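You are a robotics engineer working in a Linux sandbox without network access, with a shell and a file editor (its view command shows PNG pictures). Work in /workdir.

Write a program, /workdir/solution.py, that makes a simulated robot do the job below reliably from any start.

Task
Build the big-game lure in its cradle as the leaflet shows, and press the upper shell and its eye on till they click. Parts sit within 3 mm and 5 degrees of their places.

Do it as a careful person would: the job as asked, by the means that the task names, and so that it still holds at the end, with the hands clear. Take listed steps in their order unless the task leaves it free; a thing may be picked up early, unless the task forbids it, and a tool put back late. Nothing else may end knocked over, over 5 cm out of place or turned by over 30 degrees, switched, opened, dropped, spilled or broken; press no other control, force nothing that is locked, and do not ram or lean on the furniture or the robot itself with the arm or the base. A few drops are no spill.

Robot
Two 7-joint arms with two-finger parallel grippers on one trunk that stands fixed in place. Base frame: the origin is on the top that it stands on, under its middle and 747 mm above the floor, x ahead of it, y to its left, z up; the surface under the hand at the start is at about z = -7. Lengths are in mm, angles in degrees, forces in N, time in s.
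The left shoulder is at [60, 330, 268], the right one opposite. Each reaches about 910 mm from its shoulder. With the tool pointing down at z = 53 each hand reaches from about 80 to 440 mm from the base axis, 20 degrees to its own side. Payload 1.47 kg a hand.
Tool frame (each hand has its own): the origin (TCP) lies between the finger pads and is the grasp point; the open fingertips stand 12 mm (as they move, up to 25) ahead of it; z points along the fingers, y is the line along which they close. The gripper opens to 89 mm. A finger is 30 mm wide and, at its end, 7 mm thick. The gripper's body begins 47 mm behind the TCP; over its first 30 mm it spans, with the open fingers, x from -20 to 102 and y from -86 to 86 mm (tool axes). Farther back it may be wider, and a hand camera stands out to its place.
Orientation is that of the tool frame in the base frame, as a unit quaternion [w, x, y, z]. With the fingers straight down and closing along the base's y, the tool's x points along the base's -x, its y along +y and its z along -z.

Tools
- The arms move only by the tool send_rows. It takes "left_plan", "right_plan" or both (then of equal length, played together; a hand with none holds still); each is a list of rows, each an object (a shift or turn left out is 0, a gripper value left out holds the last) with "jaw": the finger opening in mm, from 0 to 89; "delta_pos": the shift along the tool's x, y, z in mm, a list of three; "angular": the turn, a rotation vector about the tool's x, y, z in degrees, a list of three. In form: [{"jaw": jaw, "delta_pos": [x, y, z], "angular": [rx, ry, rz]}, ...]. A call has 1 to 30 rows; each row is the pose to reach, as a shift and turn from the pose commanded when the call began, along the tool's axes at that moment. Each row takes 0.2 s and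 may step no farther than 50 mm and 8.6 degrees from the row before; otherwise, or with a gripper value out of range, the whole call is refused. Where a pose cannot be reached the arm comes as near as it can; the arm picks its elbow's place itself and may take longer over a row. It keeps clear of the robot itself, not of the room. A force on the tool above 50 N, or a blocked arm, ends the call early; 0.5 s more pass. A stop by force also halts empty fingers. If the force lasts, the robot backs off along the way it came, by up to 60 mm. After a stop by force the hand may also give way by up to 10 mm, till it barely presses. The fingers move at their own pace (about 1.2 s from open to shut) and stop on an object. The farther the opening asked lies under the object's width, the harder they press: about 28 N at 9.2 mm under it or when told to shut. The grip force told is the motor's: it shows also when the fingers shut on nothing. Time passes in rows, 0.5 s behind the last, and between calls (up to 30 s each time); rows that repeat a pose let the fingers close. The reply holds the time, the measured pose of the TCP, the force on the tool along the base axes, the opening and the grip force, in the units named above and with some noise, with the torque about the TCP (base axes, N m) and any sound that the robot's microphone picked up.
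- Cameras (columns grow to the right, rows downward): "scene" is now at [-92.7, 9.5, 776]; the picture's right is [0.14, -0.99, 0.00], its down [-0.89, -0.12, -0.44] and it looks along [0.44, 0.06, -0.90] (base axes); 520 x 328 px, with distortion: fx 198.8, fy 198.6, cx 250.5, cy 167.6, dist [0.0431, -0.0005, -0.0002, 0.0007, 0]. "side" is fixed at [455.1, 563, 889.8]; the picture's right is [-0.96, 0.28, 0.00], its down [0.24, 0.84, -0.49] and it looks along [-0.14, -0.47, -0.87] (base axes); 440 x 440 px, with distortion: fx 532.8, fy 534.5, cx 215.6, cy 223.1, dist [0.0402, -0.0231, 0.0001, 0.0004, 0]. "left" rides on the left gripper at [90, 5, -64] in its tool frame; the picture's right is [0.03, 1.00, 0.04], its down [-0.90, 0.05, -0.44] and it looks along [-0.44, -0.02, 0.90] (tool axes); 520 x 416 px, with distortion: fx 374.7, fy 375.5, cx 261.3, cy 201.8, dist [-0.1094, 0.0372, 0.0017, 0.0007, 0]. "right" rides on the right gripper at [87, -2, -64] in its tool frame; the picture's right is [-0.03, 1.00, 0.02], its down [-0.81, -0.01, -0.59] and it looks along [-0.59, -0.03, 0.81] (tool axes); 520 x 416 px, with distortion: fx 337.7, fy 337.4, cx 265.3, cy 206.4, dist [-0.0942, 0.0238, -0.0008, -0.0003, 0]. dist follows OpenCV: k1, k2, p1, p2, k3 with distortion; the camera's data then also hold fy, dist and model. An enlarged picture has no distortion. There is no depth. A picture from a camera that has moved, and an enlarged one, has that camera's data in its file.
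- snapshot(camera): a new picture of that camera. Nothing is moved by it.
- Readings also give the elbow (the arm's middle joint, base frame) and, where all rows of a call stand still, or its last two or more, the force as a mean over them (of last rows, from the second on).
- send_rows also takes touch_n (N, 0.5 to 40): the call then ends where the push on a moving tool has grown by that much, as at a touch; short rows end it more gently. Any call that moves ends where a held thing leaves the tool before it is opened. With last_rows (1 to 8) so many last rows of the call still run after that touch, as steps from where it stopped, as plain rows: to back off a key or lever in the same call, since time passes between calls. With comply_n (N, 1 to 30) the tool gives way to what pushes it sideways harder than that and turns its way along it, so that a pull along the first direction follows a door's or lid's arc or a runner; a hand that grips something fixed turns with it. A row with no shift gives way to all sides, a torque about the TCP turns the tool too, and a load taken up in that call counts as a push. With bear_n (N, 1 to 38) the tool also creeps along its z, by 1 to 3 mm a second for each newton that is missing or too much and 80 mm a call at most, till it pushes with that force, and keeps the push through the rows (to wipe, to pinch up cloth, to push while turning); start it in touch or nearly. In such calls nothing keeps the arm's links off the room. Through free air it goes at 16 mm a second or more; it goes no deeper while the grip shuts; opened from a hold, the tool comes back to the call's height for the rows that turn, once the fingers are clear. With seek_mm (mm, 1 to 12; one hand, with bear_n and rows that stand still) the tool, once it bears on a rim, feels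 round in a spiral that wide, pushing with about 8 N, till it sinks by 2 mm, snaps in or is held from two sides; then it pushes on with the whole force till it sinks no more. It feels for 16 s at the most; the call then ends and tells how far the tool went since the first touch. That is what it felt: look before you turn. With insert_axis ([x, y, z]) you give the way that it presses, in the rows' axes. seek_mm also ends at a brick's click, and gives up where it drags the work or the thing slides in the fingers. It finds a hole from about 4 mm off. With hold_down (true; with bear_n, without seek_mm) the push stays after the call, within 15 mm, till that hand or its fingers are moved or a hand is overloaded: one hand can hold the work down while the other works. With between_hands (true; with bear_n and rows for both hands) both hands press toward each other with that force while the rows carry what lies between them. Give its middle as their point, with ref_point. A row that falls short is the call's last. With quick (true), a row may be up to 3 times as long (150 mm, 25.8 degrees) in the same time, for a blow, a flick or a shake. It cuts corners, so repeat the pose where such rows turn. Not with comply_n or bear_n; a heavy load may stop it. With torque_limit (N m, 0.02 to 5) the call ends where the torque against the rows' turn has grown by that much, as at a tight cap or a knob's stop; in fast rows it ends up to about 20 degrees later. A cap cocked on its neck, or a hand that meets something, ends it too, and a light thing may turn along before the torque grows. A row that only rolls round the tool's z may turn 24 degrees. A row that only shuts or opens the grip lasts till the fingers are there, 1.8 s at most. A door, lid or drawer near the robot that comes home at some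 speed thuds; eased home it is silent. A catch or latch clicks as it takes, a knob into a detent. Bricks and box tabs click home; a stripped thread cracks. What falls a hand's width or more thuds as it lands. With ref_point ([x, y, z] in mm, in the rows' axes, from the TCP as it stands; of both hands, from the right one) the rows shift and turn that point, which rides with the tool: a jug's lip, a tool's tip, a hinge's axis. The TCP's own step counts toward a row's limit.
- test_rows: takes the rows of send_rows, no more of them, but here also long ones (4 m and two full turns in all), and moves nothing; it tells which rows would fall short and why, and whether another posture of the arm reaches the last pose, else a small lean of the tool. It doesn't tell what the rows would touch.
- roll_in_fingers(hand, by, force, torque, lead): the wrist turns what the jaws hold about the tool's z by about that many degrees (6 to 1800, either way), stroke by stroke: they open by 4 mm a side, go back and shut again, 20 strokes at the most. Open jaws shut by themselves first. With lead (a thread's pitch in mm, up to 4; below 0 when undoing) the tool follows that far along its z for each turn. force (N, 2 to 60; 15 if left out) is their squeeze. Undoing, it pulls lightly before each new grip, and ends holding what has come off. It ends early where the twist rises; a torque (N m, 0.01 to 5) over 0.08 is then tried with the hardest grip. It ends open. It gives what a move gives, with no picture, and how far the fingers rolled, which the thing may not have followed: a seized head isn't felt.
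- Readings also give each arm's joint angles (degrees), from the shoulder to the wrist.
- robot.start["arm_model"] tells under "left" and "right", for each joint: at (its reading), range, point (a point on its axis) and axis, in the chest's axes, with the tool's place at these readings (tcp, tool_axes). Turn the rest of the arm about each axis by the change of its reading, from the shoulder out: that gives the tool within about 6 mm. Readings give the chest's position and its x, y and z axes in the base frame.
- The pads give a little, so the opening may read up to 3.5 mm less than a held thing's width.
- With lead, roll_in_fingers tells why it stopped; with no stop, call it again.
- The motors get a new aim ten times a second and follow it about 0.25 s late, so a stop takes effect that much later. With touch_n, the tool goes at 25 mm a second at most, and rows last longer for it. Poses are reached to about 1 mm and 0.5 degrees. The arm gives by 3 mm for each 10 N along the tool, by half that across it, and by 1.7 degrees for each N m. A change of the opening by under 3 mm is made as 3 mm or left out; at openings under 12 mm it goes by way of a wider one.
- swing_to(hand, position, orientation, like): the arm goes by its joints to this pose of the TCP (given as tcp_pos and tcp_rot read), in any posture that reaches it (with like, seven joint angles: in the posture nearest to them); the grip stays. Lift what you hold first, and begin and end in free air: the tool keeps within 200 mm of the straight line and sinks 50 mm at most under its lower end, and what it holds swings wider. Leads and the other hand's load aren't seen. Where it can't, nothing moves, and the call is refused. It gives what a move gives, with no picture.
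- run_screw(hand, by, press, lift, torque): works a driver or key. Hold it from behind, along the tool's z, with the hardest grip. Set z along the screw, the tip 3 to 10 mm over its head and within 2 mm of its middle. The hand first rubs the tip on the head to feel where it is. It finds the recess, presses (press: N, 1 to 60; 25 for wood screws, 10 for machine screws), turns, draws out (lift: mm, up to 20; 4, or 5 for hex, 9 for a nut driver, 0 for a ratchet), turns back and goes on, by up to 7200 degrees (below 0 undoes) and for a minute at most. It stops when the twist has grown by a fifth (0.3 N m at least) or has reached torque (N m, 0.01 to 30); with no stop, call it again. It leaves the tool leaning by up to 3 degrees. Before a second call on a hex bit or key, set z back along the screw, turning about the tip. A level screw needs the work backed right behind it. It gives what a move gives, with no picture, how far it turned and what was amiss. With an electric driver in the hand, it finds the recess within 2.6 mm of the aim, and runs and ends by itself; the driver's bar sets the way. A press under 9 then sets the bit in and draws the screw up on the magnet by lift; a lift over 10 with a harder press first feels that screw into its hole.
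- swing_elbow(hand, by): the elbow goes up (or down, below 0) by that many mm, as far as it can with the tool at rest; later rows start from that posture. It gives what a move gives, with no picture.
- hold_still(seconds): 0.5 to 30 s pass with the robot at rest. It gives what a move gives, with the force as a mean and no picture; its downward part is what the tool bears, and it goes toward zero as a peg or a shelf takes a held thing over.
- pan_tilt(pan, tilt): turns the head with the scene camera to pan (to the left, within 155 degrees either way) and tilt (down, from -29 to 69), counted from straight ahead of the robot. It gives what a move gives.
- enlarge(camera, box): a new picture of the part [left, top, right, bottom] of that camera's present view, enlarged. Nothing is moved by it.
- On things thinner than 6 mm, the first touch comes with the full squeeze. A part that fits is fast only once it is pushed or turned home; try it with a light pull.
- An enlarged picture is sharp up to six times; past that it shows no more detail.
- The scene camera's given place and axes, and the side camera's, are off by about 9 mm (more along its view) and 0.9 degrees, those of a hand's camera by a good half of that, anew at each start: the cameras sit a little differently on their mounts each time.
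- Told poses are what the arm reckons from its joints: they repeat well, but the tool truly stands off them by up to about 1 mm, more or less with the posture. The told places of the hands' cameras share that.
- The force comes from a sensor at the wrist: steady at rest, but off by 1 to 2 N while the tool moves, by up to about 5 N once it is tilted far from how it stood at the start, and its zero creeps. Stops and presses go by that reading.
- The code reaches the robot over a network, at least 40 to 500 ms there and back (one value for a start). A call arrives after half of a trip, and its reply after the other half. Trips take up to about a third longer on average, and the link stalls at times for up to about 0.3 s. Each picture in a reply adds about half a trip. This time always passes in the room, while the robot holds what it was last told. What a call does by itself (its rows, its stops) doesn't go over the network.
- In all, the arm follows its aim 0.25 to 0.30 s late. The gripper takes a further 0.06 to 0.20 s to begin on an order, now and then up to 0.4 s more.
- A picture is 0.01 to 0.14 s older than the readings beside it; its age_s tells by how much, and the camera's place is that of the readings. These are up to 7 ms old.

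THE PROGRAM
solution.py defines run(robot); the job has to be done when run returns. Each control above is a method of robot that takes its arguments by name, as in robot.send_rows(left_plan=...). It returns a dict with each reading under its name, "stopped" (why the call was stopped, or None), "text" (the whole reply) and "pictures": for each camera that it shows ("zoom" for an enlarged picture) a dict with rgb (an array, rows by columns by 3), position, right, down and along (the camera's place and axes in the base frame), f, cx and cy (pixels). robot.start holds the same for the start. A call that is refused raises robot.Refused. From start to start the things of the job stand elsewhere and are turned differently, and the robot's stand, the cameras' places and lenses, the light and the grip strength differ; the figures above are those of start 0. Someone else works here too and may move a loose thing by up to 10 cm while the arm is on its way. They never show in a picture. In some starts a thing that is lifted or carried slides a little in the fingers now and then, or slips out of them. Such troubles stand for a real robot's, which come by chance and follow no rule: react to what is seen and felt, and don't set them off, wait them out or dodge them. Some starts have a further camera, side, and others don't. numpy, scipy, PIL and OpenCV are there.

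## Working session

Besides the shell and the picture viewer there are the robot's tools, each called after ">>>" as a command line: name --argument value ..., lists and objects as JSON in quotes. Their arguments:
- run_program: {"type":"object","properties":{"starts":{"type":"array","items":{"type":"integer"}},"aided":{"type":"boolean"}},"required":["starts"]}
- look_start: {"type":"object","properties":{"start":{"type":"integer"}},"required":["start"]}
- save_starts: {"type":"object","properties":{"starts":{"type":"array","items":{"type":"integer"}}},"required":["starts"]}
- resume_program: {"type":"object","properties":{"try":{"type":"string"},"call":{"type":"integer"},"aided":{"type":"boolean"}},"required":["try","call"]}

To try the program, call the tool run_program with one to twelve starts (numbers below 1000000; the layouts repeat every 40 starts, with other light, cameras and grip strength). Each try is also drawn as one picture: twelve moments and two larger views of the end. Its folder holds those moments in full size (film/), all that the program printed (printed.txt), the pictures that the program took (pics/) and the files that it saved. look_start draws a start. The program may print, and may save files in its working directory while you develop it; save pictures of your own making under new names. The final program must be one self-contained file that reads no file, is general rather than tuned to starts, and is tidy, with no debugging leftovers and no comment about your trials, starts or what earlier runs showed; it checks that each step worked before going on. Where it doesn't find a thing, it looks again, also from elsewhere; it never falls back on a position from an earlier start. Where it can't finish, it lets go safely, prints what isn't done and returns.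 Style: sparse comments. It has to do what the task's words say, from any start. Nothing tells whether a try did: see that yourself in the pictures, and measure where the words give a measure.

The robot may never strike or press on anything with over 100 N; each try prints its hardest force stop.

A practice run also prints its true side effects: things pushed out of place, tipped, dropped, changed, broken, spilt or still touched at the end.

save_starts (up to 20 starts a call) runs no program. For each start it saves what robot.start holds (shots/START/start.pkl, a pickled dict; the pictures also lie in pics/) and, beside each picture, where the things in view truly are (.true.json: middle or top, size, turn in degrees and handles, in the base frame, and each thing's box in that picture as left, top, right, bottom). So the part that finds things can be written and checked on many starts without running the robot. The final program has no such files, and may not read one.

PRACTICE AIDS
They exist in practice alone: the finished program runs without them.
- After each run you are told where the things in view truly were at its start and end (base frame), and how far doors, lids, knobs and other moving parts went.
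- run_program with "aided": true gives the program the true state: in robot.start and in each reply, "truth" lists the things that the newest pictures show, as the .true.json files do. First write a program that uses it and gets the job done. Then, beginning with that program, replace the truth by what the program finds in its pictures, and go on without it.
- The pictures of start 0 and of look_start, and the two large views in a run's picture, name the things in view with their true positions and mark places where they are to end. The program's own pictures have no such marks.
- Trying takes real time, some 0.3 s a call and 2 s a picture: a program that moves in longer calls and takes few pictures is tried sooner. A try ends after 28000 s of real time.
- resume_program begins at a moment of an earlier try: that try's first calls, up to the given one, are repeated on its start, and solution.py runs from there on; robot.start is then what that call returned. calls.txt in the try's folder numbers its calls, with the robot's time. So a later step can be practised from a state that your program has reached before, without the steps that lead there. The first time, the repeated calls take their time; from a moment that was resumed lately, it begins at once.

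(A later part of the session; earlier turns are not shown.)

```bash
cd /workdir && cat src/b_vision.py
```

```text
# ---------------------------------------------------------------- pictures

def camera_pose(picture):
    pose = shift(*picture["position"])
    pose[:3, :3] = Rotation.from_matrix(np.c_[picture["right"], picture["down"], picture["along"]]).as_matrix()
    return pose


class View:
    """Enlarged pictures from one camera pose, joined into one pinhole picture."""

    def __init__(self, pictures, mount_error=np.eye(4), balance=1.0):
        self.told = camera_pose(pictures[-1])
        self.correct(mount_error)
        self.f = float(np.mean([p["f"] for p in pictures]))
        spans = np.array([(np.array([(0, 0), p["rgb"].shape[1::-1]]) - [p["cx"], p["cy"]]) * self.f / p["f"]
                          for p in pictures])
        self.centre = -spans[:, 0].min(0)
        self.size = np.round(spans[:, 1].max(0) + self.centre).astype(int)
        total = np.zeros((self.size[1], self.size[0], 4), np.float32)
        for picture, span in zip(pictures, spans):
            tile = np.dstack([picture["rgb"], np.ones(picture["rgb"].shape[:2])]).astype(np.float32)
            warp = np.c_[np.eye(2) * self.f / picture["f"], span[0] + self.centre]
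            tile = cv2.warpAffine(tile, warp, tuple(self.size))
            shared = (tile[..., 3] > 0.99) & (total[..., 3] > 0.99)
            if shared.sum() > 100:
                before = total[shared][:, :3].sum(1) / total[shared][:, 3]
                tile[..., :3] *= np.median((before + 1) / (tile[shared][:, :3].sum(1) + 1))
            total += tile
        self.rgb = cv2.GaussianBlur(total[..., :3] / np.maximum(total[..., 3:], 0.01), (0, 0), 0.8)
        self.rgb *= balance * np.clip(180 / (np.percentile(self.rgb[::4, ::4].max(2), 88) + 1), 0.8, 2)
        self.blockers = []

    def correct(self, mount_error):
        self.pose = self.told @ mount_error
        self.eye = self.pose[:3, 3]

    def project(self, points):
        local = (points - self.eye) @ self.pose[:3, :3]
        return local[..., :2] / np.maximum(local[..., 2:], 1) * self.f + self.centre

    def rays(self, pixels):
        flat = (np.asarray(pixels, float) - self.centre) / self.f
        return flat @ self.pose[:3, :2].T + self.pose[:3, 2]

    def on_level(self, rays, z):
        return self.eye + rays * (z - self.eye[2]) / np.minimum(rays[..., 2:], -1e-3)

    def pixel_size(self, point):
        return max((point - self.eye) @ self.pose[:3, 2], 1) / self.f

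    def sample(self, pixels, blur=0.0):
        rgb = cv2.GaussianBlur(self.rgb, (0, 0), blur) if blur > 0.5 else self.rgb
        return cv2.remap(rgb, pixels.astype(np.float32), None, cv2.INTER_CUBIC, borderMode=cv2.BORDER_REPLICATE)

    def colours(self, points):
        return self.sample(self.project(points[None]))[0]

    def frames(self, points):
        pixels = self.project(points)
        return ((pixels > 5) & (pixels < self.size - 6)).all(-1)

    def shows(self, points, blockers=(), grow=0.4):
        free = self.frames(points)
        for solid, pose in [*self.blockers, *blockers]:
            back = inv(pose)
            free &= ~solid.blocks(apply(back, self.eye), apply(back, points), grow)
        return free

    def plan(self, centre, radius, pixel):
        """The picture laid on the level of centre, indexed by x and y, and the point of each cell."""
        steps = np.arange(-int(radius / pixel), int(radius / pixel) + 1) * pixel
        points = centre + np.stack(np.meshgrid(steps, steps, [0.0], indexing="ij"), -1)[:, :, 0]
        return self.sample(self.project(points), 0.45 * pixel / self.pixel_size(centre)), points


def match(shape, poses, view, radius, pixel, keep=1, blockers=()):
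    """Slides each pose level by up to radius to where its edges agree best with the view; keeps the best unlike ones."""
    centre = apply(poses[0], shape.centre)
    half = int((1.15 * shape.radius + 12) / pixel)
    flat, points = view.plan(centre, radius + half * pixel, pixel)
    flat = cv2.GaussianBlur(flat, (0, 0), 0.6)
    gx, gy = np.gradient(flat, axis=(0, 1))
    xx, yy, xy = (cv2.GaussianBlur(v.sum(2), (0, 0), 0.6) for v in (gx * gx, gy * gy, gx * gy))
    floor = 25 + 0.5 * cv2.GaussianBlur(xx + yy, (0, 0), 2.5)
    field = np.dstack([xx - yy, 2 * xy]) / (xx + yy + floor)[..., None]
    field[~view.frames(points)] = 0
    field -= cv2.GaussianBlur(field, (0, 0), 5)
    found = []
    for pose in poses:
        rows = shape.seen_marks(pose, view)
        if radius < 25:
            rows = rows[view.shows(apply(pose, rows[:, :3]), blockers)]
        if len(rows) < 10:
            continue
        spots, ahead = (view.on_level(apply(pose, rows[:, :3] + d * rows[:, 3:6]) - view.eye, centre[2]) for d in (0, 0.1))
        normals = np.cross(UP, unit(ahead - spots))
        doubled = np.radians(2 * heading(normals))
        template = np.zeros((2 * half + 1, 2 * half + 1, 2), np.float32)
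        for side in (-1, 1):
            cells = np.round((spots + side * rows[:, 9:10] * normals - centre) / pixel).astype(int)
            cells = np.clip(cells + half, 0, 2 * half)
            np.add.at(template, (cells[:, 0], cells[:, 1]), np.c_[np.cos(doubled), np.sin(doubled)])
        scores = cv2.matchTemplate(field, template, cv2.TM_CCORR) / (2 * len(rows))
        i, j = np.unravel_index(scores.argmax(), scores.shape)
        found.append((scores[i, j], shift(*(points[i + half, j + half] - centre)) @ pose))
    kept = []
    for _, pose in sorted(found, key=lambda entry: -entry[0]):
        if len(kept) < keep and all(norm(rotvec(inv(pose) @ other)) > 20 or norm((pose - other)[:3, 3]) > 20
                                    for other in kept):
            kept.append(pose)
    return kept


def trace(shape, pose, view, reach, blockers=()):
    """Looks up to reach beside each visible mark for its picture.

    Gives the marks' points, the normals of the planes of sight in which they were found, and weights."""
    rows = shape.seen_marks(pose, view)
    rows = rows[view.shows(apply(pose, rows[:, :3]), blockers)]
    if not len(rows):
        return np.zeros((0, 3)), np.zeros((0, 3)), np.zeros(0)
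    across = unit(np.cross(rows[:, 6:9], rows[:, 3:6])) * rows[:, 9:10]
    pixels, ahead, beside = (view.project(apply(pose, rows[:, :3] + d)) for d in (0, 0.1 * rows[:, 3:6], across))
    tangents = unit(ahead - pixels)
    normals = tangents[:, ::-1] * [1, -1]
    half_widths = np.abs(((beside - pixels) * normals).sum(1))
    half_widths = np.where(rows[:, 9] > 0, np.maximum(half_widths, 1.2), 0)
    span = int(np.clip(reach / view.pixel_size(apply(pose, shape.centre)), 2, 60))
    offsets = np.arange(-span - 1, span + 1.1, 0.5)
    strength, tones = 1.0, rows[:, 10:]
    for side in (-1, 1):
        line = pixels[:, None] + (offsets + side * half_widths[:, None])[..., None] * normals[:, None]
        colours = sum(view.sample(line + d * tangents[:, None]) for d in (-1.5, 0, 1.5)) / 3
        slope = colours[:, 2:] - colours[:, :-2]
        strength = strength * np.where(tones == 0, norm(slope) / 1.7, np.maximum(-side * tones * slope.mean(2), 0))
    strength, offsets = np.sqrt(strength), offsets[2:-2]
    before, peak, after = strength[:, :-2], strength[:, 1:-1], strength[:, 2:]
    merit = np.sqrt(peak) * ((peak >= before) & (peak > after)) * np.exp(-0.8 * (offsets / span) ** 2)
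    best = np.arange(len(rows)), merit.argmax(1)
    fine = 0.25 * (after[best] - before[best]) / (np.abs(2 * peak[best] - before[best] - after[best]) + 1e-6)
    found = pixels + (offsets[best[1]] + np.clip(fine, -0.5, 0.5))[:, None] * normals
    weights = np.clip((peak[best] - 1.0) / 2.5, 0, 1) * (merit[best] > 0)
    return rows[:, :3], unit(np.cross(view.rays(found), view.rays(found + tangents))), weights


def robust_step(jacobian, residuals, weights, widths, sigmas, offset):
    """Gauss-Newton step with a prior; residuals beyond their widths count less and less."""
    step = np.zeros(len(sigmas))
    for _ in range(4):
        w = weights / (1 + ((residuals + jacobian @ step) / widths) ** 2) ** 2
        step = -np.linalg.solve(jacobian.T @ (jacobian * w[:, None]) + np.diag(sigmas ** -2.0),
                                jacobian.T @ (w * residuals) + offset / sigmas ** 2)
    return step


def fit(shape, pose, views, sigmas, reaches=(1.5, 1.0, 0.6, 0.4), axes=np.eye(3), blockers=()):
    """Draws the pose onto the edges in the views, within sigmas (three shifts, three turns) along the axes.

    Gives the pose as the last view has it, and the share of the marks found in the worst view."""
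    sigmas = np.r_[sigmas, np.full(3 * len(views) - 3, 0.25), np.full(3, 1e-3)]
    state = np.zeros(len(sigmas))
    for reach in reaches:
        pivot = apply(pose, shape.centre)
        blocks = []
        for k, view in enumerate(views):
            own = slice(6 + 3 * k, 9 + 3 * k)
            points, planes, weights = trace(shape, shift(*state[own]) @ pose, view, reach, blockers)
            points = apply(pose, points)
            jacobian = np.zeros((len(points), len(state)))
            jacobian[:, :6] = np.c_[planes @ axes, np.radians(np.cross(points - pivot, planes)) @ axes]
            jacobian[:, own] = planes
            residuals = ((points + state[own] - view.eye) * planes).sum(1)
            blocks.append((jacobian, residuals, weights, np.full(len(points), view.pixel_size(pivot))))
        jacobian, residuals, weights, pixel = map(np.concatenate, zip(*blocks))
        step = robust_step(jacobian, residuals, weights / np.maximum(0.2, pixel) ** 2,
                           np.maximum(0.5 * reach, pixel), sigmas, state)
        state += step
        pose = nudged(pose, np.r_[axes @ step[:3], axes @ step[3:6]], pivot)
    shares = [(weights * np.exp(-((residuals + jacobian @ step) / np.maximum(0.25, pixel)) ** 2)).sum()
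              / max(len(weights), 25) for jacobian, residuals, weights, pixel in blocks]
    return pose, min(shares)


def best_fit(shape, poses, views, sigmas, **options):
    fits = [fit(shape, pose, views, sigmas, **options) for pose in poses]
    return max(fits, key=lambda entry: entry[1], default=(None, 0.0))


def solve_mount(shape, sightings, scale_sigma, height=None):
    """From (view, pose) sightings of one level part, and its height if known: the camera's error on its mount,
    the part's pose, its size against the shape's, and how far the sightings disagree."""
    traces = [trace(shape, pose, view, 0.6) for view, pose in sightings]
    traces = [(points, planes @ view.pose[:3, :3], w) for (points, planes, w), (view, _) in zip(traces, sightings)]
    first = sightings[0][1].copy()
    sigmas = np.r_[4, 4, 9, 0.4, 0.4, 0.4, 30, 30, 30, 5, scale_sigma, np.tile([0.3] * 3 + [0.06] * 3, len(traces))]
    if height is not None:
        first[2, 3], sigmas[8] = height, 0.2

    def unpack(x):
        pose = shift(*(first[:3, 3] + x[6:9])) @ turn(z=heading(first[:3, 0]) + x[9])
        return shift(*x[:3]) @ turn(*x[3:6]), pose, 1 + x[10], x[11:].reshape(-1, 6)

    def residuals(x):
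        error, pose, scale, slacks = unpack(x)
        return np.concatenate([
            (apply(inv(view.told @ error) @ nudged(pose, slack, pose[:3, 3]), scale * points) * planes).sum(1)
            for (view, _), (points, planes, _), slack in zip(sightings, traces, slacks)])

    state = np.zeros(len(sigmas))
    weights = np.concatenate([w for _, _, w in traces]) / 0.3 ** 2
    for width in (100, 20, 2, 0.5, 0.3):
        now = residuals(state)
        jacobian = np.column_stack([(residuals(state + d) - now) / 1e-4 for d in 1e-4 * np.eye(len(state))])
        state += robust_step(jacobian, now, weights, width, sigmas, state)
    error, pose, scale, slacks = unpack(state)
    return error, pose, scale, norm(slacks[:, :3]).max()



# ---------------------------------------------------------------- finding parts

class Part:
    def __init__(self, kind, shape, pose):
        self.kind, self.shape, self.pose = kind, shape, pose

    @property
    def centre(self):
        return apply(self.pose, self.shape.centre)

    @property
    def lying(self):
        return self.pose[2, 2] < 0.7

    def cloud(self):
        return apply(self.pose, self.shape.cloud)

    def silhouette(self, view):
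        mask = np.zeros(view.rgb.shape[:2], np.uint8)
        for solid in self.shape.solids:
            pixels = view.project(apply(self.pose, solid.corners)).clip(-2e4, 2e4).round().astype(np.int32)
            cv2.fillConvexPoly(mask, cv2.convexHull(pixels), 1)
        return mask


def solids_of(parts, hollow_too=False):
    return [(solid, part.pose) for part in parts if hollow_too or not part.shape.hollow for solid in part.shape.solids]


def grown(mask, pixels):
    """The mask widened by so many pixels, or narrowed for a negative number."""
    if pixels < 0:
        return cv2.distanceTransform((mask > 0).astype(np.uint8), cv2.DIST_L2, 3) > -pixels
    return cv2.distanceTransform((mask == 0).astype(np.uint8), cv2.DIST_L2, 3) <= pixels


def green(rgb):
    return rgb[..., 1] > 1.05 * rgb[..., 0] + 3


def wooden(rgb):
    r, g, b = np.moveaxis(rgb, -1, 0)
    return ~green(rgb) & (g > 0.58 * r) & (g > 65) & (b < 0.88 * g)


def kinds_coloured(colour):
    """The kinds of fitting that may have this colour."""
    r, g, b = colour + 3
    yellow = b < 0.6 * g and 0.4 * r < g < 1.4 * r
    allowed = {"weight": yellow or min(r, g) > 215, "eye": yellow, "lip": b < 0.62 * g and 0.35 * r < g < 0.8 * r,
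               "rattle": g < 0.68 * r and g - b < 0.3 * r, "hanger": g < 125 and 0.7 * r < g < 1.5 * r and b > 0.42 * g}
    return [kind for kind in allowed if allowed[kind]]


def rests(kind):
    """The ways in which a part of this kind may lie, each with the yaws worth trying."""
    full, half, upright, fallen = range(0, 360, 8), range(0, 180, 10), np.eye(4), turn(x=90)
    return {"weight": [(upright, [0]), (fallen, half)], "rattle": [(upright, [0]), (fallen, half)],
            "hanger": [(upright, full), (fallen, full)], "eye": [(upright, [0]), (fallen, full), (turn(x=180), [0])],
            "lip": [(upright, full), (turn(y=-7), full), (fallen, full)]}[kind]


def fitting_at(pixel, kinds, shapes, view, level, known):
    """The fitting that best explains the spot at the pixel, and how well it does."""
    best, blockers = (None, 0.0), solids_of(known)
    for kind in kinds:
        shape = shapes[kind]
        for rest, yaws in rests(kind):
            rest = rest @ shift(*-shape.centre)
            spot = view.on_level(view.rays(pixel), level - apply(rest, shape.cloud)[:, 2].min() + 4 * (kind == "eye"))
            near = [blocker for blocker in blockers if norm(blocker[1][:3, 3] - spot) < 70]
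            poses = [shift(*spot) @ turn(z=yaw) @ rest for yaw in yaws]
            for pose in match(shape, poses, view, 28 if kind == "lip" else 12, 0.7, 3, near):
                pose, share = fit(shape, pose, [view], [5, 5, 4, 2, 2, 5], (2, 1.4, 1, 0.6), blockers=near)
                part = Part(kind, shape, pose)
                body = apply(pose, shape.solids[0].cloud(3))
                seen = view.shows(body, near)
                if seen.mean() > 0.5 and kind in kinds_coloured(np.median(view.colours(body[seen]), axis=0)):
                    share -= (0.05 if kind == "eye" else 0.1) * part.lying
                    best = max(best, (part, share), key=lambda entry: entry[1])
    return best


def standing_out(flat):
    """How much each cell of a plan in mm differs from the mat or wood around it; long or large things don't count."""
    ground = cv2.medianBlur(flat.clip(0, 255).astype(np.uint8), 55).astype(np.float32)
    r, g, b = np.moveaxis(np.log((flat.clip(0) + 10) / (ground + 10)), 2, 0)
    contrast = cv2.GaussianBlur(cv2.medianBlur(np.hypot(r - g, 0.7 * (b - g)) + 0.6 * np.abs(g), 5), (0, 0), 3)
    ends = circle(40, 40, 40)[:24, :2].round().astype(int).tolist()
    lines = [cv2.line(np.zeros((81, 81), np.uint8), (x, y), (80 - x, 80 - y), 1) for x, y in ends]
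    contrast -= np.max([cv2.morphologyEx(contrast, cv2.MORPH_OPEN, line) for line in lines], axis=0)
    return contrast * ~grown(flat.max(2) < 2, 8) * ~grown(grown(~green(flat) & ~wooden(flat), -20), 34)


def find_fittings(shapes, view, table, level_at, known):
    """The fittings in the view, other than the known parts; the surest come first."""
    middle = view.on_level(view.rays(view.size / 2), table + 18)
    flat, points = view.plan(middle, min(300, view.size[0] * view.pixel_size(middle)), 1.0)
    free = view.shows(points[::2, ::2].reshape(-1, 3), grow=4).reshape(points[::2, ::2].shape[:2])
    contrast = standing_out(flat) * free.repeat(2, 0).repeat(2, 1)[:len(flat), :len(flat)]
    pixels = view.project(points)
    columns, rows = np.moveaxis(np.clip(pixels, 0, view.size - 1).astype(int), 2, 0)
    found, explained = {}, [part for part in known if not part.shape.hollow]
    for _ in range(40):
        while explained:
            contrast *= ~grown(explained.pop().silhouette(view)[rows, columns], 4)
        cell = np.unravel_index(contrast.argmax(), contrast.shape)
        if contrast[cell] < 0.2:
            break
        colours = view.colours(circle(4, *points[cell], 6))
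        kinds = sorted({kind for colour in [flat[cell], *colours] for kind in kinds_coloured(colour)})
        part, share = fitting_at(pixels[cell], kinds, shapes, view, level_at(points[cell]), [*known, *found])
        log(seen=(part, share, contrast[cell], _))
        if share > 0.62 and all(norm(part.centre - other.centre) > 9 for other in [*known, *found]):
            found[part] = share
            explained.append(part)
        contrast *= norm(points - points[cell]) > (5 if explained else 11)
    return sorted(found, key=found.get, reverse=True)


def find_shell(kind, shape, view, level):
    """The shell in the view, also where it leans over the edge of something, and how well it fits."""
    middle = view.on_level(view.rays(view.size / 2), level + SHELL_HEIGHT / 2)
    poses = [shift(*middle) @ turn(z=yaw) @ shift(*-shape.centre) for yaw in np.arange(0, 360, 1.5)]
    fits = []
    for pose in match(shape, poses, view, 260, 1.8, keep=4):
        for roll in (0, -10, 10, -20, 20):
            leaning = [pose @ turn(z=yaw) @ turn(roll, pitch) for yaw in (-2, 0, 2, 180) for pitch in (-3, 0, 3)]
            fits.append(best_fit(shape, match(shape, leaning, view, 25, 1.2), [view], [10, 10, 10, 8, 8, 3],
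                                 reaches=(3, 2, 1.5, 1, 0.7, 0.5)))
    pose, share = max(fits, key=lambda entry: entry[1])
    return Part(kind, shape, pose), share


def with_ring(shape, pose, views, blockers=(), within=180):
    """A hanger's pose, turned about its axis if the views show its ring elsewhere, and how clearly they show it."""
    if not len(shape.wire):
        return pose, 1.0
    poses = [pose @ turn(z=yaw) for yaw in (0, *range(-within, within, 2))]
    points = np.concatenate([apply(turned, shape.wire[:, :3]) for turned in poses])
    tangents = np.concatenate([shape.wire[:, 3:6] @ turned[:3, :3].T for turned in poses])
    total = count = 0
    for view in views:
        across = unit(np.cross(tangents, points - view.eye)) * shape.wire[0, 9]
        colours = view.sample(view.project(np.array([points + d * across for d in (-1.9, 1.9, -0.6, 0, 0.6)])))
        ridge = np.minimum(norm(colours[2:] - colours[0]), norm(colours[2:] - colours[1])).max(0)
        ridge = np.clip((ridge - 0.5 * norm(colours[0] - colours[1]) - 4) / 25, 0, 1).reshape(len(poses), -1)
        seen = view.shows(points, [*blockers, (shape.solids[0], pose)]).reshape(len(poses), -1)
        total, count = total + (ridge * seen).sum(1), count + seen.sum(1)
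    scores = total / (count + 10)
    best = scores.argmax() if scores.max() > max(0.38, scores[0] + 0.15) else 0
    return poses[best], scores[best]


def relocate(part, views, blockers):
    """The pose of a part that lies about where it was thought to, and how well it fits the views."""
    shape = part.shape
    yaws = np.arange(-2, 3) * (1 if shape.large else 4)
    turned = [nudged(part.pose, np.r_[0, 0, 0, 0, 0, yaw], part.centre) for yaw in yaws]
    weight, pull = 0.01 * np.eye(3), 0.01 * part.centre
    for view in views:
        pose, _ = best_fit(shape, match(shape, turned, view, 12, 0.7, 1, blockers), [view], [3, 3, 3, 2, 2, 3],
                           reaches=(2.5, 2, 1.4, 1, 0.6), blockers=blockers)
        if pose is None:
            return part.pose, 0.0
        sight = unit(apply(pose, shape.centre) - view.eye)
        across = np.eye(3) - np.outer(sight, sight)
        weight, pull = weight + across, pull + across @ view.eye
    pose = shift(*(np.linalg.solve(weight, pull) - apply(pose, shape.centre))) @ pose
    pose, _ = fit(shape, pose, views, [3, 3, 3, 2, 2, 3], blockers=blockers)
    return fit(shape, with_ring(shape, pose, views, blockers)[0], views, [1, 1, 1, 1, 1, 3], blockers=blockers)


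def raised_ground(view, table, parts):
    """Points on the boards and cloths that the view shows."""
    flat, points = view.plan(view.on_level(view.rays(view.size / 2), table + BOARD_HEIGHT), 300, 3.0)
    blockers = [(solid, part.pose) for part in parts for solid in part.shape.solids]
    free = view.shows(points.reshape(-1, 3), blockers, 1.0).reshape(flat.shape[:2])
    boards = grown(grown(wooden(flat) & free, -2.5), 2.1)
    cloths = grown(grown((flat[..., 1] < 0.53 * flat[..., 0]) & free, -8), 5)
    cloths[::2] = cloths[:, ::2] = False
    return np.concatenate([points[boards]] + [points[cloths] + z * UP for z in (20, 40, 60)])
```

```bash
cd /workdir && cat src/c_arm.py src/d_1room.py src/d_2grips.py
```

```text
# ---------------------------------------------------------------- arms

class Trouble(Exception):
    """A step did not work."""


FINGER_TINT = (1.05, 1.0, 0.85)
# from joint to joint, with the arm stretched upward; the axes are z and y in turn
LINKS = [shift(x, 0, z) for x, z in ((0, 0), (0, 0), (0, 293), (52.5, 0), (-77.5, 342.5), (0, 0), (-76, 97))]
FLANGE_TO_TOOL = shift(z=150) @ turn(z=180)


def enlarged(robot, camera, lens, pose, points, tiles):
    """Pictures, tiles by tiles, that cover the points as far as the camera at this pose sees them."""
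    height, width = lens["rgb"].shape[:2]
    size = np.array([width, height], float)
    local = apply(inv(pose), points)
    local = np.c_[np.clip(local[:, :2] / np.maximum(local[:, 2:], 1), -1.3, 1.3), np.ones(len(local))]
    matrix = np.array([[lens["f"], 0, lens["cx"]], [0, lens.get("fy", lens["f"]), lens["cy"]], [0, 0, 1]])
    pixels = cv2.projectPoints(local, np.zeros(3), np.zeros(3), matrix, lens.get("dist"))[0][:, 0]
    low, high = np.clip(pixels.min(0), 0, size), np.clip(pixels.max(0), 0, size)
    tile = size * np.clip(((high - low) / size).max() / (0.92 * tiles + 0.08), 1 / 6, 1)
    counts = np.maximum(np.ceil(((high - low) / tile - 0.08) / 0.92 - 0.01), 1).astype(int)
    pictures = []
    for cell in product(*map(range, counts)):
        middle = np.clip((low + high) / 2 + (cell - (counts - 1) / 2) * 0.92 * tile, tile / 2, size - tile / 2)
        box = np.r_[middle - tile / 2, middle + tile / 2].round(2).tolist()
        pictures.append(robot.enlarge(camera=camera, box=box)["pictures"]["zoom"])
    return pictures


def in_steps(start, poses, step):
    """Poses on the straight ways from one to the next, at most a row's worth apart."""
    dense = []
    for a, b in zip([start] + poses, poses):
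        travel, spin = b[:3, 3] - a[:3, 3], rotvec(inv(a) @ b)
        count = int(max(norm(travel) / step, norm(spin) / 7.8)) + 1
        dense += [shift(*(travel * k / count)) @ a @ turn(*(spin * k / count)) for k in range(1, count + 1)]
    return dense


class Arm:
    """One arm with its hand and camera. Joint angles are counted as for the right arm."""

    def __init__(self, robot, side):
        self.robot, self.side = robot, side
        model = robot.start["arm_model"][side]
        self.shoulder = np.add(robot.start["chest position"], model["point"][0])
        self.senses = np.resize([np.sign(model["axis"][0][2]), 1], 7)
        self.clicked = False
        self.note(robot.start)
        self.lens = robot.start["pictures"].get(side) or robot.snapshot(camera=side)["pictures"][side]
        self.mount = inv(self.pose) @ camera_pose(self.lens)
        self.mount_error = np.eye(4)
        pads = grid((-8, 0, 8), (-self.opening / 2, self.opening / 2), (-10, -5, 0, 5))
        grey = np.median(View([self.lens]).colours(apply(self.pose, pads)), axis=0) / FINGER_TINT + 1
        self.balance = np.clip(grey[1] / grey, 0.8, 1.25)

    def note(self, reply, goal=None):
        """Takes the readings; aim is the commanded pose, from which the next rows count."""
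        w, x, y, z = reply[self.side + "_tcp_rot"]
        self.pose = shift(*reply[self.side + "_tcp_pos"])
        self.pose[:3, :3] = Rotation.from_quat([x, y, z, w]).as_matrix()
        self.joints = self.senses * reply[self.side + "_joint angles"]
        self.opening = reply[self.side + "_opening"]
        self.force = np.array(reply[self.side + "_ft_force"], float)
        self.clicked |= any(sound in str(reply.get("heard")) for sound in ("snap", "click"))
        self.aim = self.pose
        if goal is not None and not reply["stopped"]:
            self.aim = shift(*np.clip(0.7 * (goal - self.pose)[:3, 3], -0.7, 0.7)) @ self.pose
        log(reply=reply)
        if "left the tool" in str(reply.get("stopped")):
            raise Trouble("the part slipped out of the fingers")
        return reply.get("stopped")

    # kinematics

    def bearing(self, pose):
        return heading(pose[:3, 3] - self.shoulder)

    def chain(self, joints):
        """The tool's pose at these joint angles, and the joints' places and axes."""
        frames = [shift(*self.shoulder)]
        for k, (link, angle) in enumerate(zip(LINKS, joints)):
            frames.append(frames[-1] @ link @ (turn(y=angle) if k % 2 else turn(z=angle)))
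        frames = np.array(frames[1:])
        return frames[-1] @ FLANGE_TO_TOOL, frames[:, :3, 3], frames[range(7), :3, [2, 1, 2, 1, 2, 1, 2]]

    def posture(self, pose):
        """The joint angles that reach the pose with the elbow up."""
        z = pose[:3, 2]
        flange = pose[:3, 3] - 247 * z - self.shoulder
        forearm = unit(flange * [1, 1, 0])
        for _ in range(8):
            offset = unit(forearm - (forearm @ z) * z)
            wrist = flange - 76 * offset
            span, out = norm(wrist), unit(wrist * [1, 1, 0])
            slope = (np.arcsin(wrist[2] / span) - np.radians(12.75)
                     - np.arccos(np.clip((span ** 2 + 351.2 ** 2 - 297.7 ** 2) / (702.4 * span), -1, 1)))
            forearm = np.cos(slope) * out + np.sin(slope) * UP
        under = np.sin(slope) * out - np.cos(slope) * UP
        elbow = wrist - 342.5 * forearm + 77.5 * under
        lean = np.degrees(np.arctan2(elbow @ out, elbow[2])) - 10.16
        twist = np.degrees(np.arctan2(z[1] * out[0] - z[0] * out[1], z @ under))
        return np.array([heading(wrist), lean, 0, 90 - np.degrees(slope) - lean, twist, angle_between(forearm, z),
                         -heading(offset @ pose[:3, :2])])

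    def track(self, poses):
        """The joint angles through which rows along the poses would take the arm."""
        postures = [self.joints]
        for pose in in_steps(self.pose, poses, 30):
            tool, points, axes = self.chain(postures[-1])
            jacobian = np.r_[np.cross(axes, tool[:3, 3] - points).T / 1000, axes.T]
            change = np.r_[(pose - tool)[:3, 3] / 1000, np.radians(rotvec(pose @ inv(tool)))]
            postures.append(postures[-1] + np.degrees(np.linalg.pinv(jacobian) @ change))
        return np.array(postures)

    def elbow_drift(self, joints):
        """How far the elbow stands beside the upright plane through shoulder and wrist."""
        points = self.chain(joints)[1] - self.shoulder
        return abs(points[3] @ unit(np.cross(UP, points[5])))

    def aimed(self, target, distance, yaw, lean):
        """The tool pose whose camera has the target in the middle of its picture."""
        tool = facing_down(yaw, lean)
        return shift(*(target - apply(tool @ self.mount, [0, 0, distance]))) @ tool

    # calls

    def rows(self, poses, jaw=None):
        rows, spin = [], np.zeros(3)
        for pose in poses:
            step = inv(self.aim) @ pose
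            short = rotvec(step)
            spin = min(short, short - 360 * unit(short), key=lambda way: norm(way - spin))
            rows.append({"delta_pos": step[:3, 3].round(3).tolist(), "angular": spin.round(3).tolist()})
            if jaw is not None:
                rows[-1]["jaw"] = float(np.clip(jaw, 0, 89))
        return {self.side + "_plan": rows}

    def send(self, poses, jaw=None, **options):
        return self.note(self.robot.send_rows(**self.rows(poses, jaw), **options), poses[-1])

    def can_follow(self, poses):
        try:
            text = self.robot.test_rows(**self.rows(poses))["text"]
        except self.robot.Refused:
            log('REFUSED test')
            return False
        log('TEST', len(poses), text[:160], when="fall short" in text)
        return "fall short" not in text

    def confirm(self, goal, stopped):
        if stopped or norm((self.pose - goal)[:3, 3]) > 12:
            raise Trouble(f"the {self.side} arm did not arrive ({stopped or 'out of reach'})")

    def follow(self, poses, step=40.0, jaw=None, **options):
        """Moves straight from pose to pose, by at most step a row. Tells whether a touch that was asked for ended it."""
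        dense = in_steps(self.aim, poses, step)
        for first in range(0, len(dense), 22):
            part = dense[first:first + 22]
            stopped = self.send(part + part[-1:], jaw, **options)
            if stopped and options:
                return True
            self.confirm(part[-1], stopped)
        return False

    def swing(self, pose):
        """Goes to the pose by the joints, into the elbow-up posture; tells whether it could."""
        x, y, z, w = Rotation.from_matrix(pose[:3, :3]).as_quat().tolist()
        try:
            reply = self.robot.swing_to(hand=self.side, position=pose[:3, 3].tolist(), orientation=[w, x, y, z],
                                        like=(self.senses * self.posture(pose)).tolist())
        except self.robot.Refused:
            log('swing refused')
            return False
        self.confirm(pose, self.note(reply, pose))
        log('swung', self.posture(pose).round(), self.joints.round(), when=np.abs(self.posture(pose) - self.joints).max() > 8)
        return True

    def set_jaw(self, opening):
        self.send([self.aim], opening)

    # the camera

    def fingers(self, tool):
        return [(Solid(grid(*box)), tool) for box in finger_boxes(self.opening)]

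    def look(self, points, tiles=1):
        camera = self.pose @ self.mount @ self.mount_error
        view = View(enlarged(self.robot, self.side, self.lens, camera, points, tiles), self.mount_error, self.balance)
        self.pose = view.tool = view.told @ inv(self.mount)
        view.blockers = self.fingers(view.tool)
        return view

    def would_see(self, tool, points, blockers):
        view = View([self.lens], inv(camera_pose(self.lens)) @ tool @ self.mount @ self.mount_error)
        return view.shows(points, blockers + self.fingers(tool))



# ---------------------------------------------------------------- the room

class Room:
    """The leaflet and the walls, and ways for the hands that keep off them."""
    FRONT = np.array([-0.89, 0, 0.45])
    STAND = Solid(np.r_[grid((-3, 195), (-230, 230), [0]), grid([132], (-230, 230), [270])])

    def __init__(self, view, table):
        self.leaflet = self.find_leaflet(view, table)
        self.walls = self.find_walls(view, table)

    @staticmethod
    def find_leaflet(view, table):
        """Pose of the middle of the leaflet's lower edge, with x pointing behind it."""
        edges = []
        xs, ys = np.arange(-130, 130, 4.0), np.arange(-560, 480, 10.0)
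        for yaw in range(-34, 35, 2):
            frame = shift(500, 0, table) @ turn(z=yaw)
            paper = view.colours(apply(frame, grid(xs, ys, [0])))[:, [0, 2]].min(1).reshape(len(xs), len(ys)).clip(0)
            rise = np.clip(np.log((paper[2:] + 10) / (paper[:-2] + 10)), 0, 0.6)
            score = cv2.blur(rise, (45, 1), borderType=cv2.BORDER_CONSTANT)
            i, j = np.unravel_index(cv2.blur(score, (5, 1)).argmax(), score.shape)
            edges.append((score[i, j], frame @ shift(xs[i + 1], ys[j])))
        return max(edges, key=lambda entry: entry[0])[1]

    @staticmethod
    def find_walls(view, table):
        """Planes along the far and the left edge of the mat, facing out."""
        flat, points = view.plan(np.array([300, 0, table]), 1000, 6.0)
        hue = (flat[..., 1].clip(0) + 5) / (flat[..., 0].clip(0) + 5) * view.frames(points)
        mat = grown(grown(hue > np.percentile(hue[120:-120, 120:-120], 85) / 1.14, -4), 4)
        corners = cv2.boxPoints(cv2.minAreaRect(points[mat][:, :2].astype(np.float32)))
        normals = unit(corners - np.roll(corners, 1, axis=0))
        normals = normals[normals.argmax(0)]
        return np.c_[normals, np.zeros(2), -(corners @ normals.T).max(0)]

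    def leaflet_gap(self, pose, load=NOTHING):
        points = apply(inv(self.leaflet) @ pose, np.r_[HAND_CORNERS, load])
        return np.max([points @ self.FRONT, points[:, 2] - 265, np.abs(points[:, 1]) - 225], axis=0).min()

    def wall_gap(self, tool, points, axes):
        """How far the hand and the joints' housings stay from the walls."""
        halves = axes[3:] * np.array([[45], [0], [25], [0]])
        beyond = [(corners @ self.walls[:, :3].T + self.walls[:, 3]).max()
                  for corners in (np.r_[points[3:] - halves, points[3:] + halves], apply(tool, HAND_CORNERS))]
        return -max(beyond[0] + 55, beyond[1] + 10)

    def is_roomy(self, arm):
        """Whether the walls are beyond the reach of the arm's elbow."""
        return (self.walls @ np.r_[arm.shoulder, 1]).max() < -430

    def move_by(self, offset):
        self.leaflet = shift(*offset) @ self.leaflet
        self.walls[:, 3] -= np.minimum(self.walls[:, :3] @ offset, 0)

    def cost(self, arm, pose, load=NOTHING):
        """About 0 for an easy pose; from about 20 on it is likely out of reach or too near the leaflet or a wall."""
        joints = arm.posture(pose)
        tool, points, axes = arm.chain(joints)
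        span, (twist, bend, roll) = norm(points[5] - arm.shoulder), np.abs(joints[4:])
        excess = [(175 - span) / 12, (span - 590) / 12, (25 - bend) / 8, (bend - 115) / 10, (roll - 150) / 6,
                  (twist - 100) / 20, (abs(joints[0]) - 150) / 6, norm((tool - pose)[:3, 3]) / 8,
                  (40 - self.wall_gap(tool, points, axes)) / 4, (22 - self.leaflet_gap(pose, load)) / 4]
        return float((np.maximum(excess, 0) ** 2).sum() + (roll / 250) ** 2)

    def clears(self, arm, postures, load, floor):
        """Whether the arm keeps off the walls, the leaflet and the floor, or at least comes no nearer than it is."""
        chains = [arm.chain(joints) for joints in postures]
        gaps = np.array([(self.wall_gap(*chain) - 18, self.leaflet_gap(chain[0], load) - 18, lowest(chain[0], load) - floor)
                         for chain in chains])
        allowed = np.minimum(np.minimum(gaps[0], gaps[-1] * [0, 1, 1]) - 3, 0)
        return (gaps >= allowed).all()

    def route(self, arm, start, goal, load=NOTHING):
        """Poses from start to goal that keep the wrist in its range and clear of the arm's column and the leaflet."""
        yaws = [tool_yaw(pose) for pose in (start, goal)]
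        tilts = [rotvec(inv(facing_down(yaw)) @ pose) for yaw, pose in zip(yaws, (start, goal))]
        first, last = arm.posture(start), arm.posture(goal)
        spin = (last[0] - last[6]) - (first[0] - first[6])
        if start is arm.pose:
            spin += 360 * round((arm.joints[6] - first[6]) / 360)
        spin += wrap(yaws[1] - yaws[0] - spin)
        floor = min(lowest(start, load), lowest(goal, load))
        radius = min(max(norm((pose[:3, 3] - arm.shoulder)[:2]) for pose in (start, goal)) + abs(spin), 250)
        count = int(np.clip(max(norm((goal - start)[:3, 3]) / 60, abs(spin) / 30), 1, 9))
        poses = []
        for share in np.arange(1, count) / count:
            spot = start[:3, 3] + share * (goal - start)[:3, 3]
            out = (spot - arm.shoulder) * [1, 1, 0]
            pose = shift(*(spot + unit(out) * max(0, radius - norm(out))))
            pose = pose @ facing_down(yaws[0] + share * spin) @ turn(*(tilts[0] + share * (tilts[1] - tilts[0])))
            pose = shift(z=max(0, floor - lowest(pose, load))) @ pose
            poses.append(shift(*(self.leaflet[:3, :3] @ self.FRONT * max(0, 30 - self.leaflet_gap(pose, load)))) @ pose)
        return poses + [goal]


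# ---------------------------------------------------------------- grips

# for a fallen part, release and rest are its poses on a free spot as it is let go and once it has tipped up
Grip = namedtuple("Grip", "cost tool width release rest", defaults=(None, None))
Plan = namedtuple("Plan", "cost arm part grip tool goal")


def grip_width(kind, scale):
    widths = {"lower shell": 55.5, "upper shell": 55.5, "lip": 2.76, "eye": 14.4}
    return scale * (widths.get(kind) or 2 * CYLINDERS[kind][0])


def pinch(x, z, yaw, lean, offset, width):
    """Tool pose in a part's frame, with the fingers' lowest corner at height z and their tips offset from x."""
    corner = 15.5 * abs(np.sin(np.radians(lean)))
    return shift(x, 0, z + corner) @ turn(z=yaw) @ shift(offset) @ facing_down(0, lean) @ shift(z=-tip_reach(width))


def upright_grips(kind, scale):
    """Ways to hold a part so that it can be set into its place."""
    leans, offsets, width = (0, -10, 10, -20, 20, -30, 30, 45), [0], grip_width(kind, scale)
    if "shell" in kind:
        heights = (-11, -8, -5.5) if kind == "lower shell" else (1.5, 3.5, 5.5)
        spots = [(abs(x - 15) / 12 + k, x * scale, z, yaw)
                 for x in (15, 0, 30, -15, -30) for k, z in enumerate(heights) for yaw in (0, 180)]
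        leans = (0, -10, 10, -20, 20, 30, 42)
    elif kind == "lip":
        spots = [(abs(x - 28) / 8 + (yaw == 0), x * scale, 2.5, yaw) for x in (22, 28, 36, 44) for yaw in (0, 180)]
    else:
        yaws = range(-180, 180, 15) if kind == "hanger" else [0]
        spots = [(abs(yaw) / 180 + (abs(yaw) > 95), 0, 0.5 if kind == "eye" else 2 - SHELL_FLOOR * scale, yaw) for yaw in yaws]
        offsets = (0, -6, 6, -11, 11)
    grips = []
    for (cost, x, z, yaw), lean, offset in product(spots, leans, offsets):
        short = max(0, 15.5 * abs(np.sin(np.radians(lean))) - offset * np.tan(np.radians(lean)))
        if kind == "lower shell":
            z = max(z - short, 1.5 - SHELL_HEIGHT * scale)
        if len(offsets) == 1 or short < 3 and abs(offset) < 14 * np.cos(np.radians(lean)):
            cost += max(lean / 10, -lean / 7) + abs(offset) / 8
            grips.append(Grip(cost, pinch(x, z, yaw, lean, offset, width), width))
    return grips


def righting_grips(part, scale):
    """Ways to hold a fallen part so that it can be turned by a quarter, or so far that it tips on by itself."""
    width = grip_width(part.kind, scale)
    # a foot is a frame in the part: now the ground is depth along its x, afterwards it is the plane z = 0
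    feet, depth, stance = [np.eye(4)], width / 2, np.eye(4)
    # the fingers' slant from the foot's z, their height above the ground now and afterwards, the tilt at release
    ways = [(slant, 1, 1.5, 0) for slant in (35, 40, 45)] + [(80, 1, 15 * scale, 11), (90, 1, 15 * scale, 14)]
    if part.kind == "hanger":
        feet = [turn(z=90), turn(z=-90)]
    elif part.kind == "lip":
        feet = [shift(25.07 * scale, 0, -16.7 * scale) @ turn(z=yaw) for yaw in (90, -90)]
        depth, width, stance = 2 * scale, 55.45 * scale, turn(y=-7)
        ways = [(slant, -0.2, 5, 0) for slant in (30, 35, 40, 45)]
    elif part.kind == "eye" and part.pose[2, 2] < -0.7:
        feet, depth = [shift(depth, 0, 3.7 * scale) @ turn(y=-90)], 3.7 * scale
        ways = [(90, 1.5, 1.5, 18)]
    elif part.kind == "eye":
        ways = [(90, 3.5, -1.5, 40), (100, 3.5, -1.5, 45), (110, 3.5, -1.5, 50)]
    else:
        ways += [(30, 1, 1.5, 0), (52, 1, 1.5, 10), (60, 1, 1.5, 8), (70, 1, 1.5, 8)]
    grips = []
    for foot, (slant, now, afterwards, tilt) in product(feet, ways):
        tips = depth - now - 15.5 * abs(np.cos(np.radians(slant)))
        tool = pinch(tips, afterwards, *((180, -slant) if slant < 55 else (0, slant)), 0, width)
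        rest = inv(foot) @ nudged(np.eye(4), np.r_[0, 0, 0, rotvec(stance)], foot[:3, 3])
        grips.append(Grip(tilt / 8, foot @ tool, width, shift(depth) @ turn(y=tilt) @ shift(-depth) @ rest, rest))
    return grips


def likenesses(part):
    """Poses of the part that are as good as its own."""
    if abs(part.pose[2, 2]) > 0.7:
        return round_about(part.pose) if part.kind in ROUND else [part.pose]
    pose = part.pose @ turn(z=heading(-part.pose[2])) if part.kind in ROUND else part.pose
    if part.kind == "eye":
        return [pose]
    return [pose, nudged(pose, np.r_[0, 0, 0, 180 * pose[:3, 0]], part.centre)]
```

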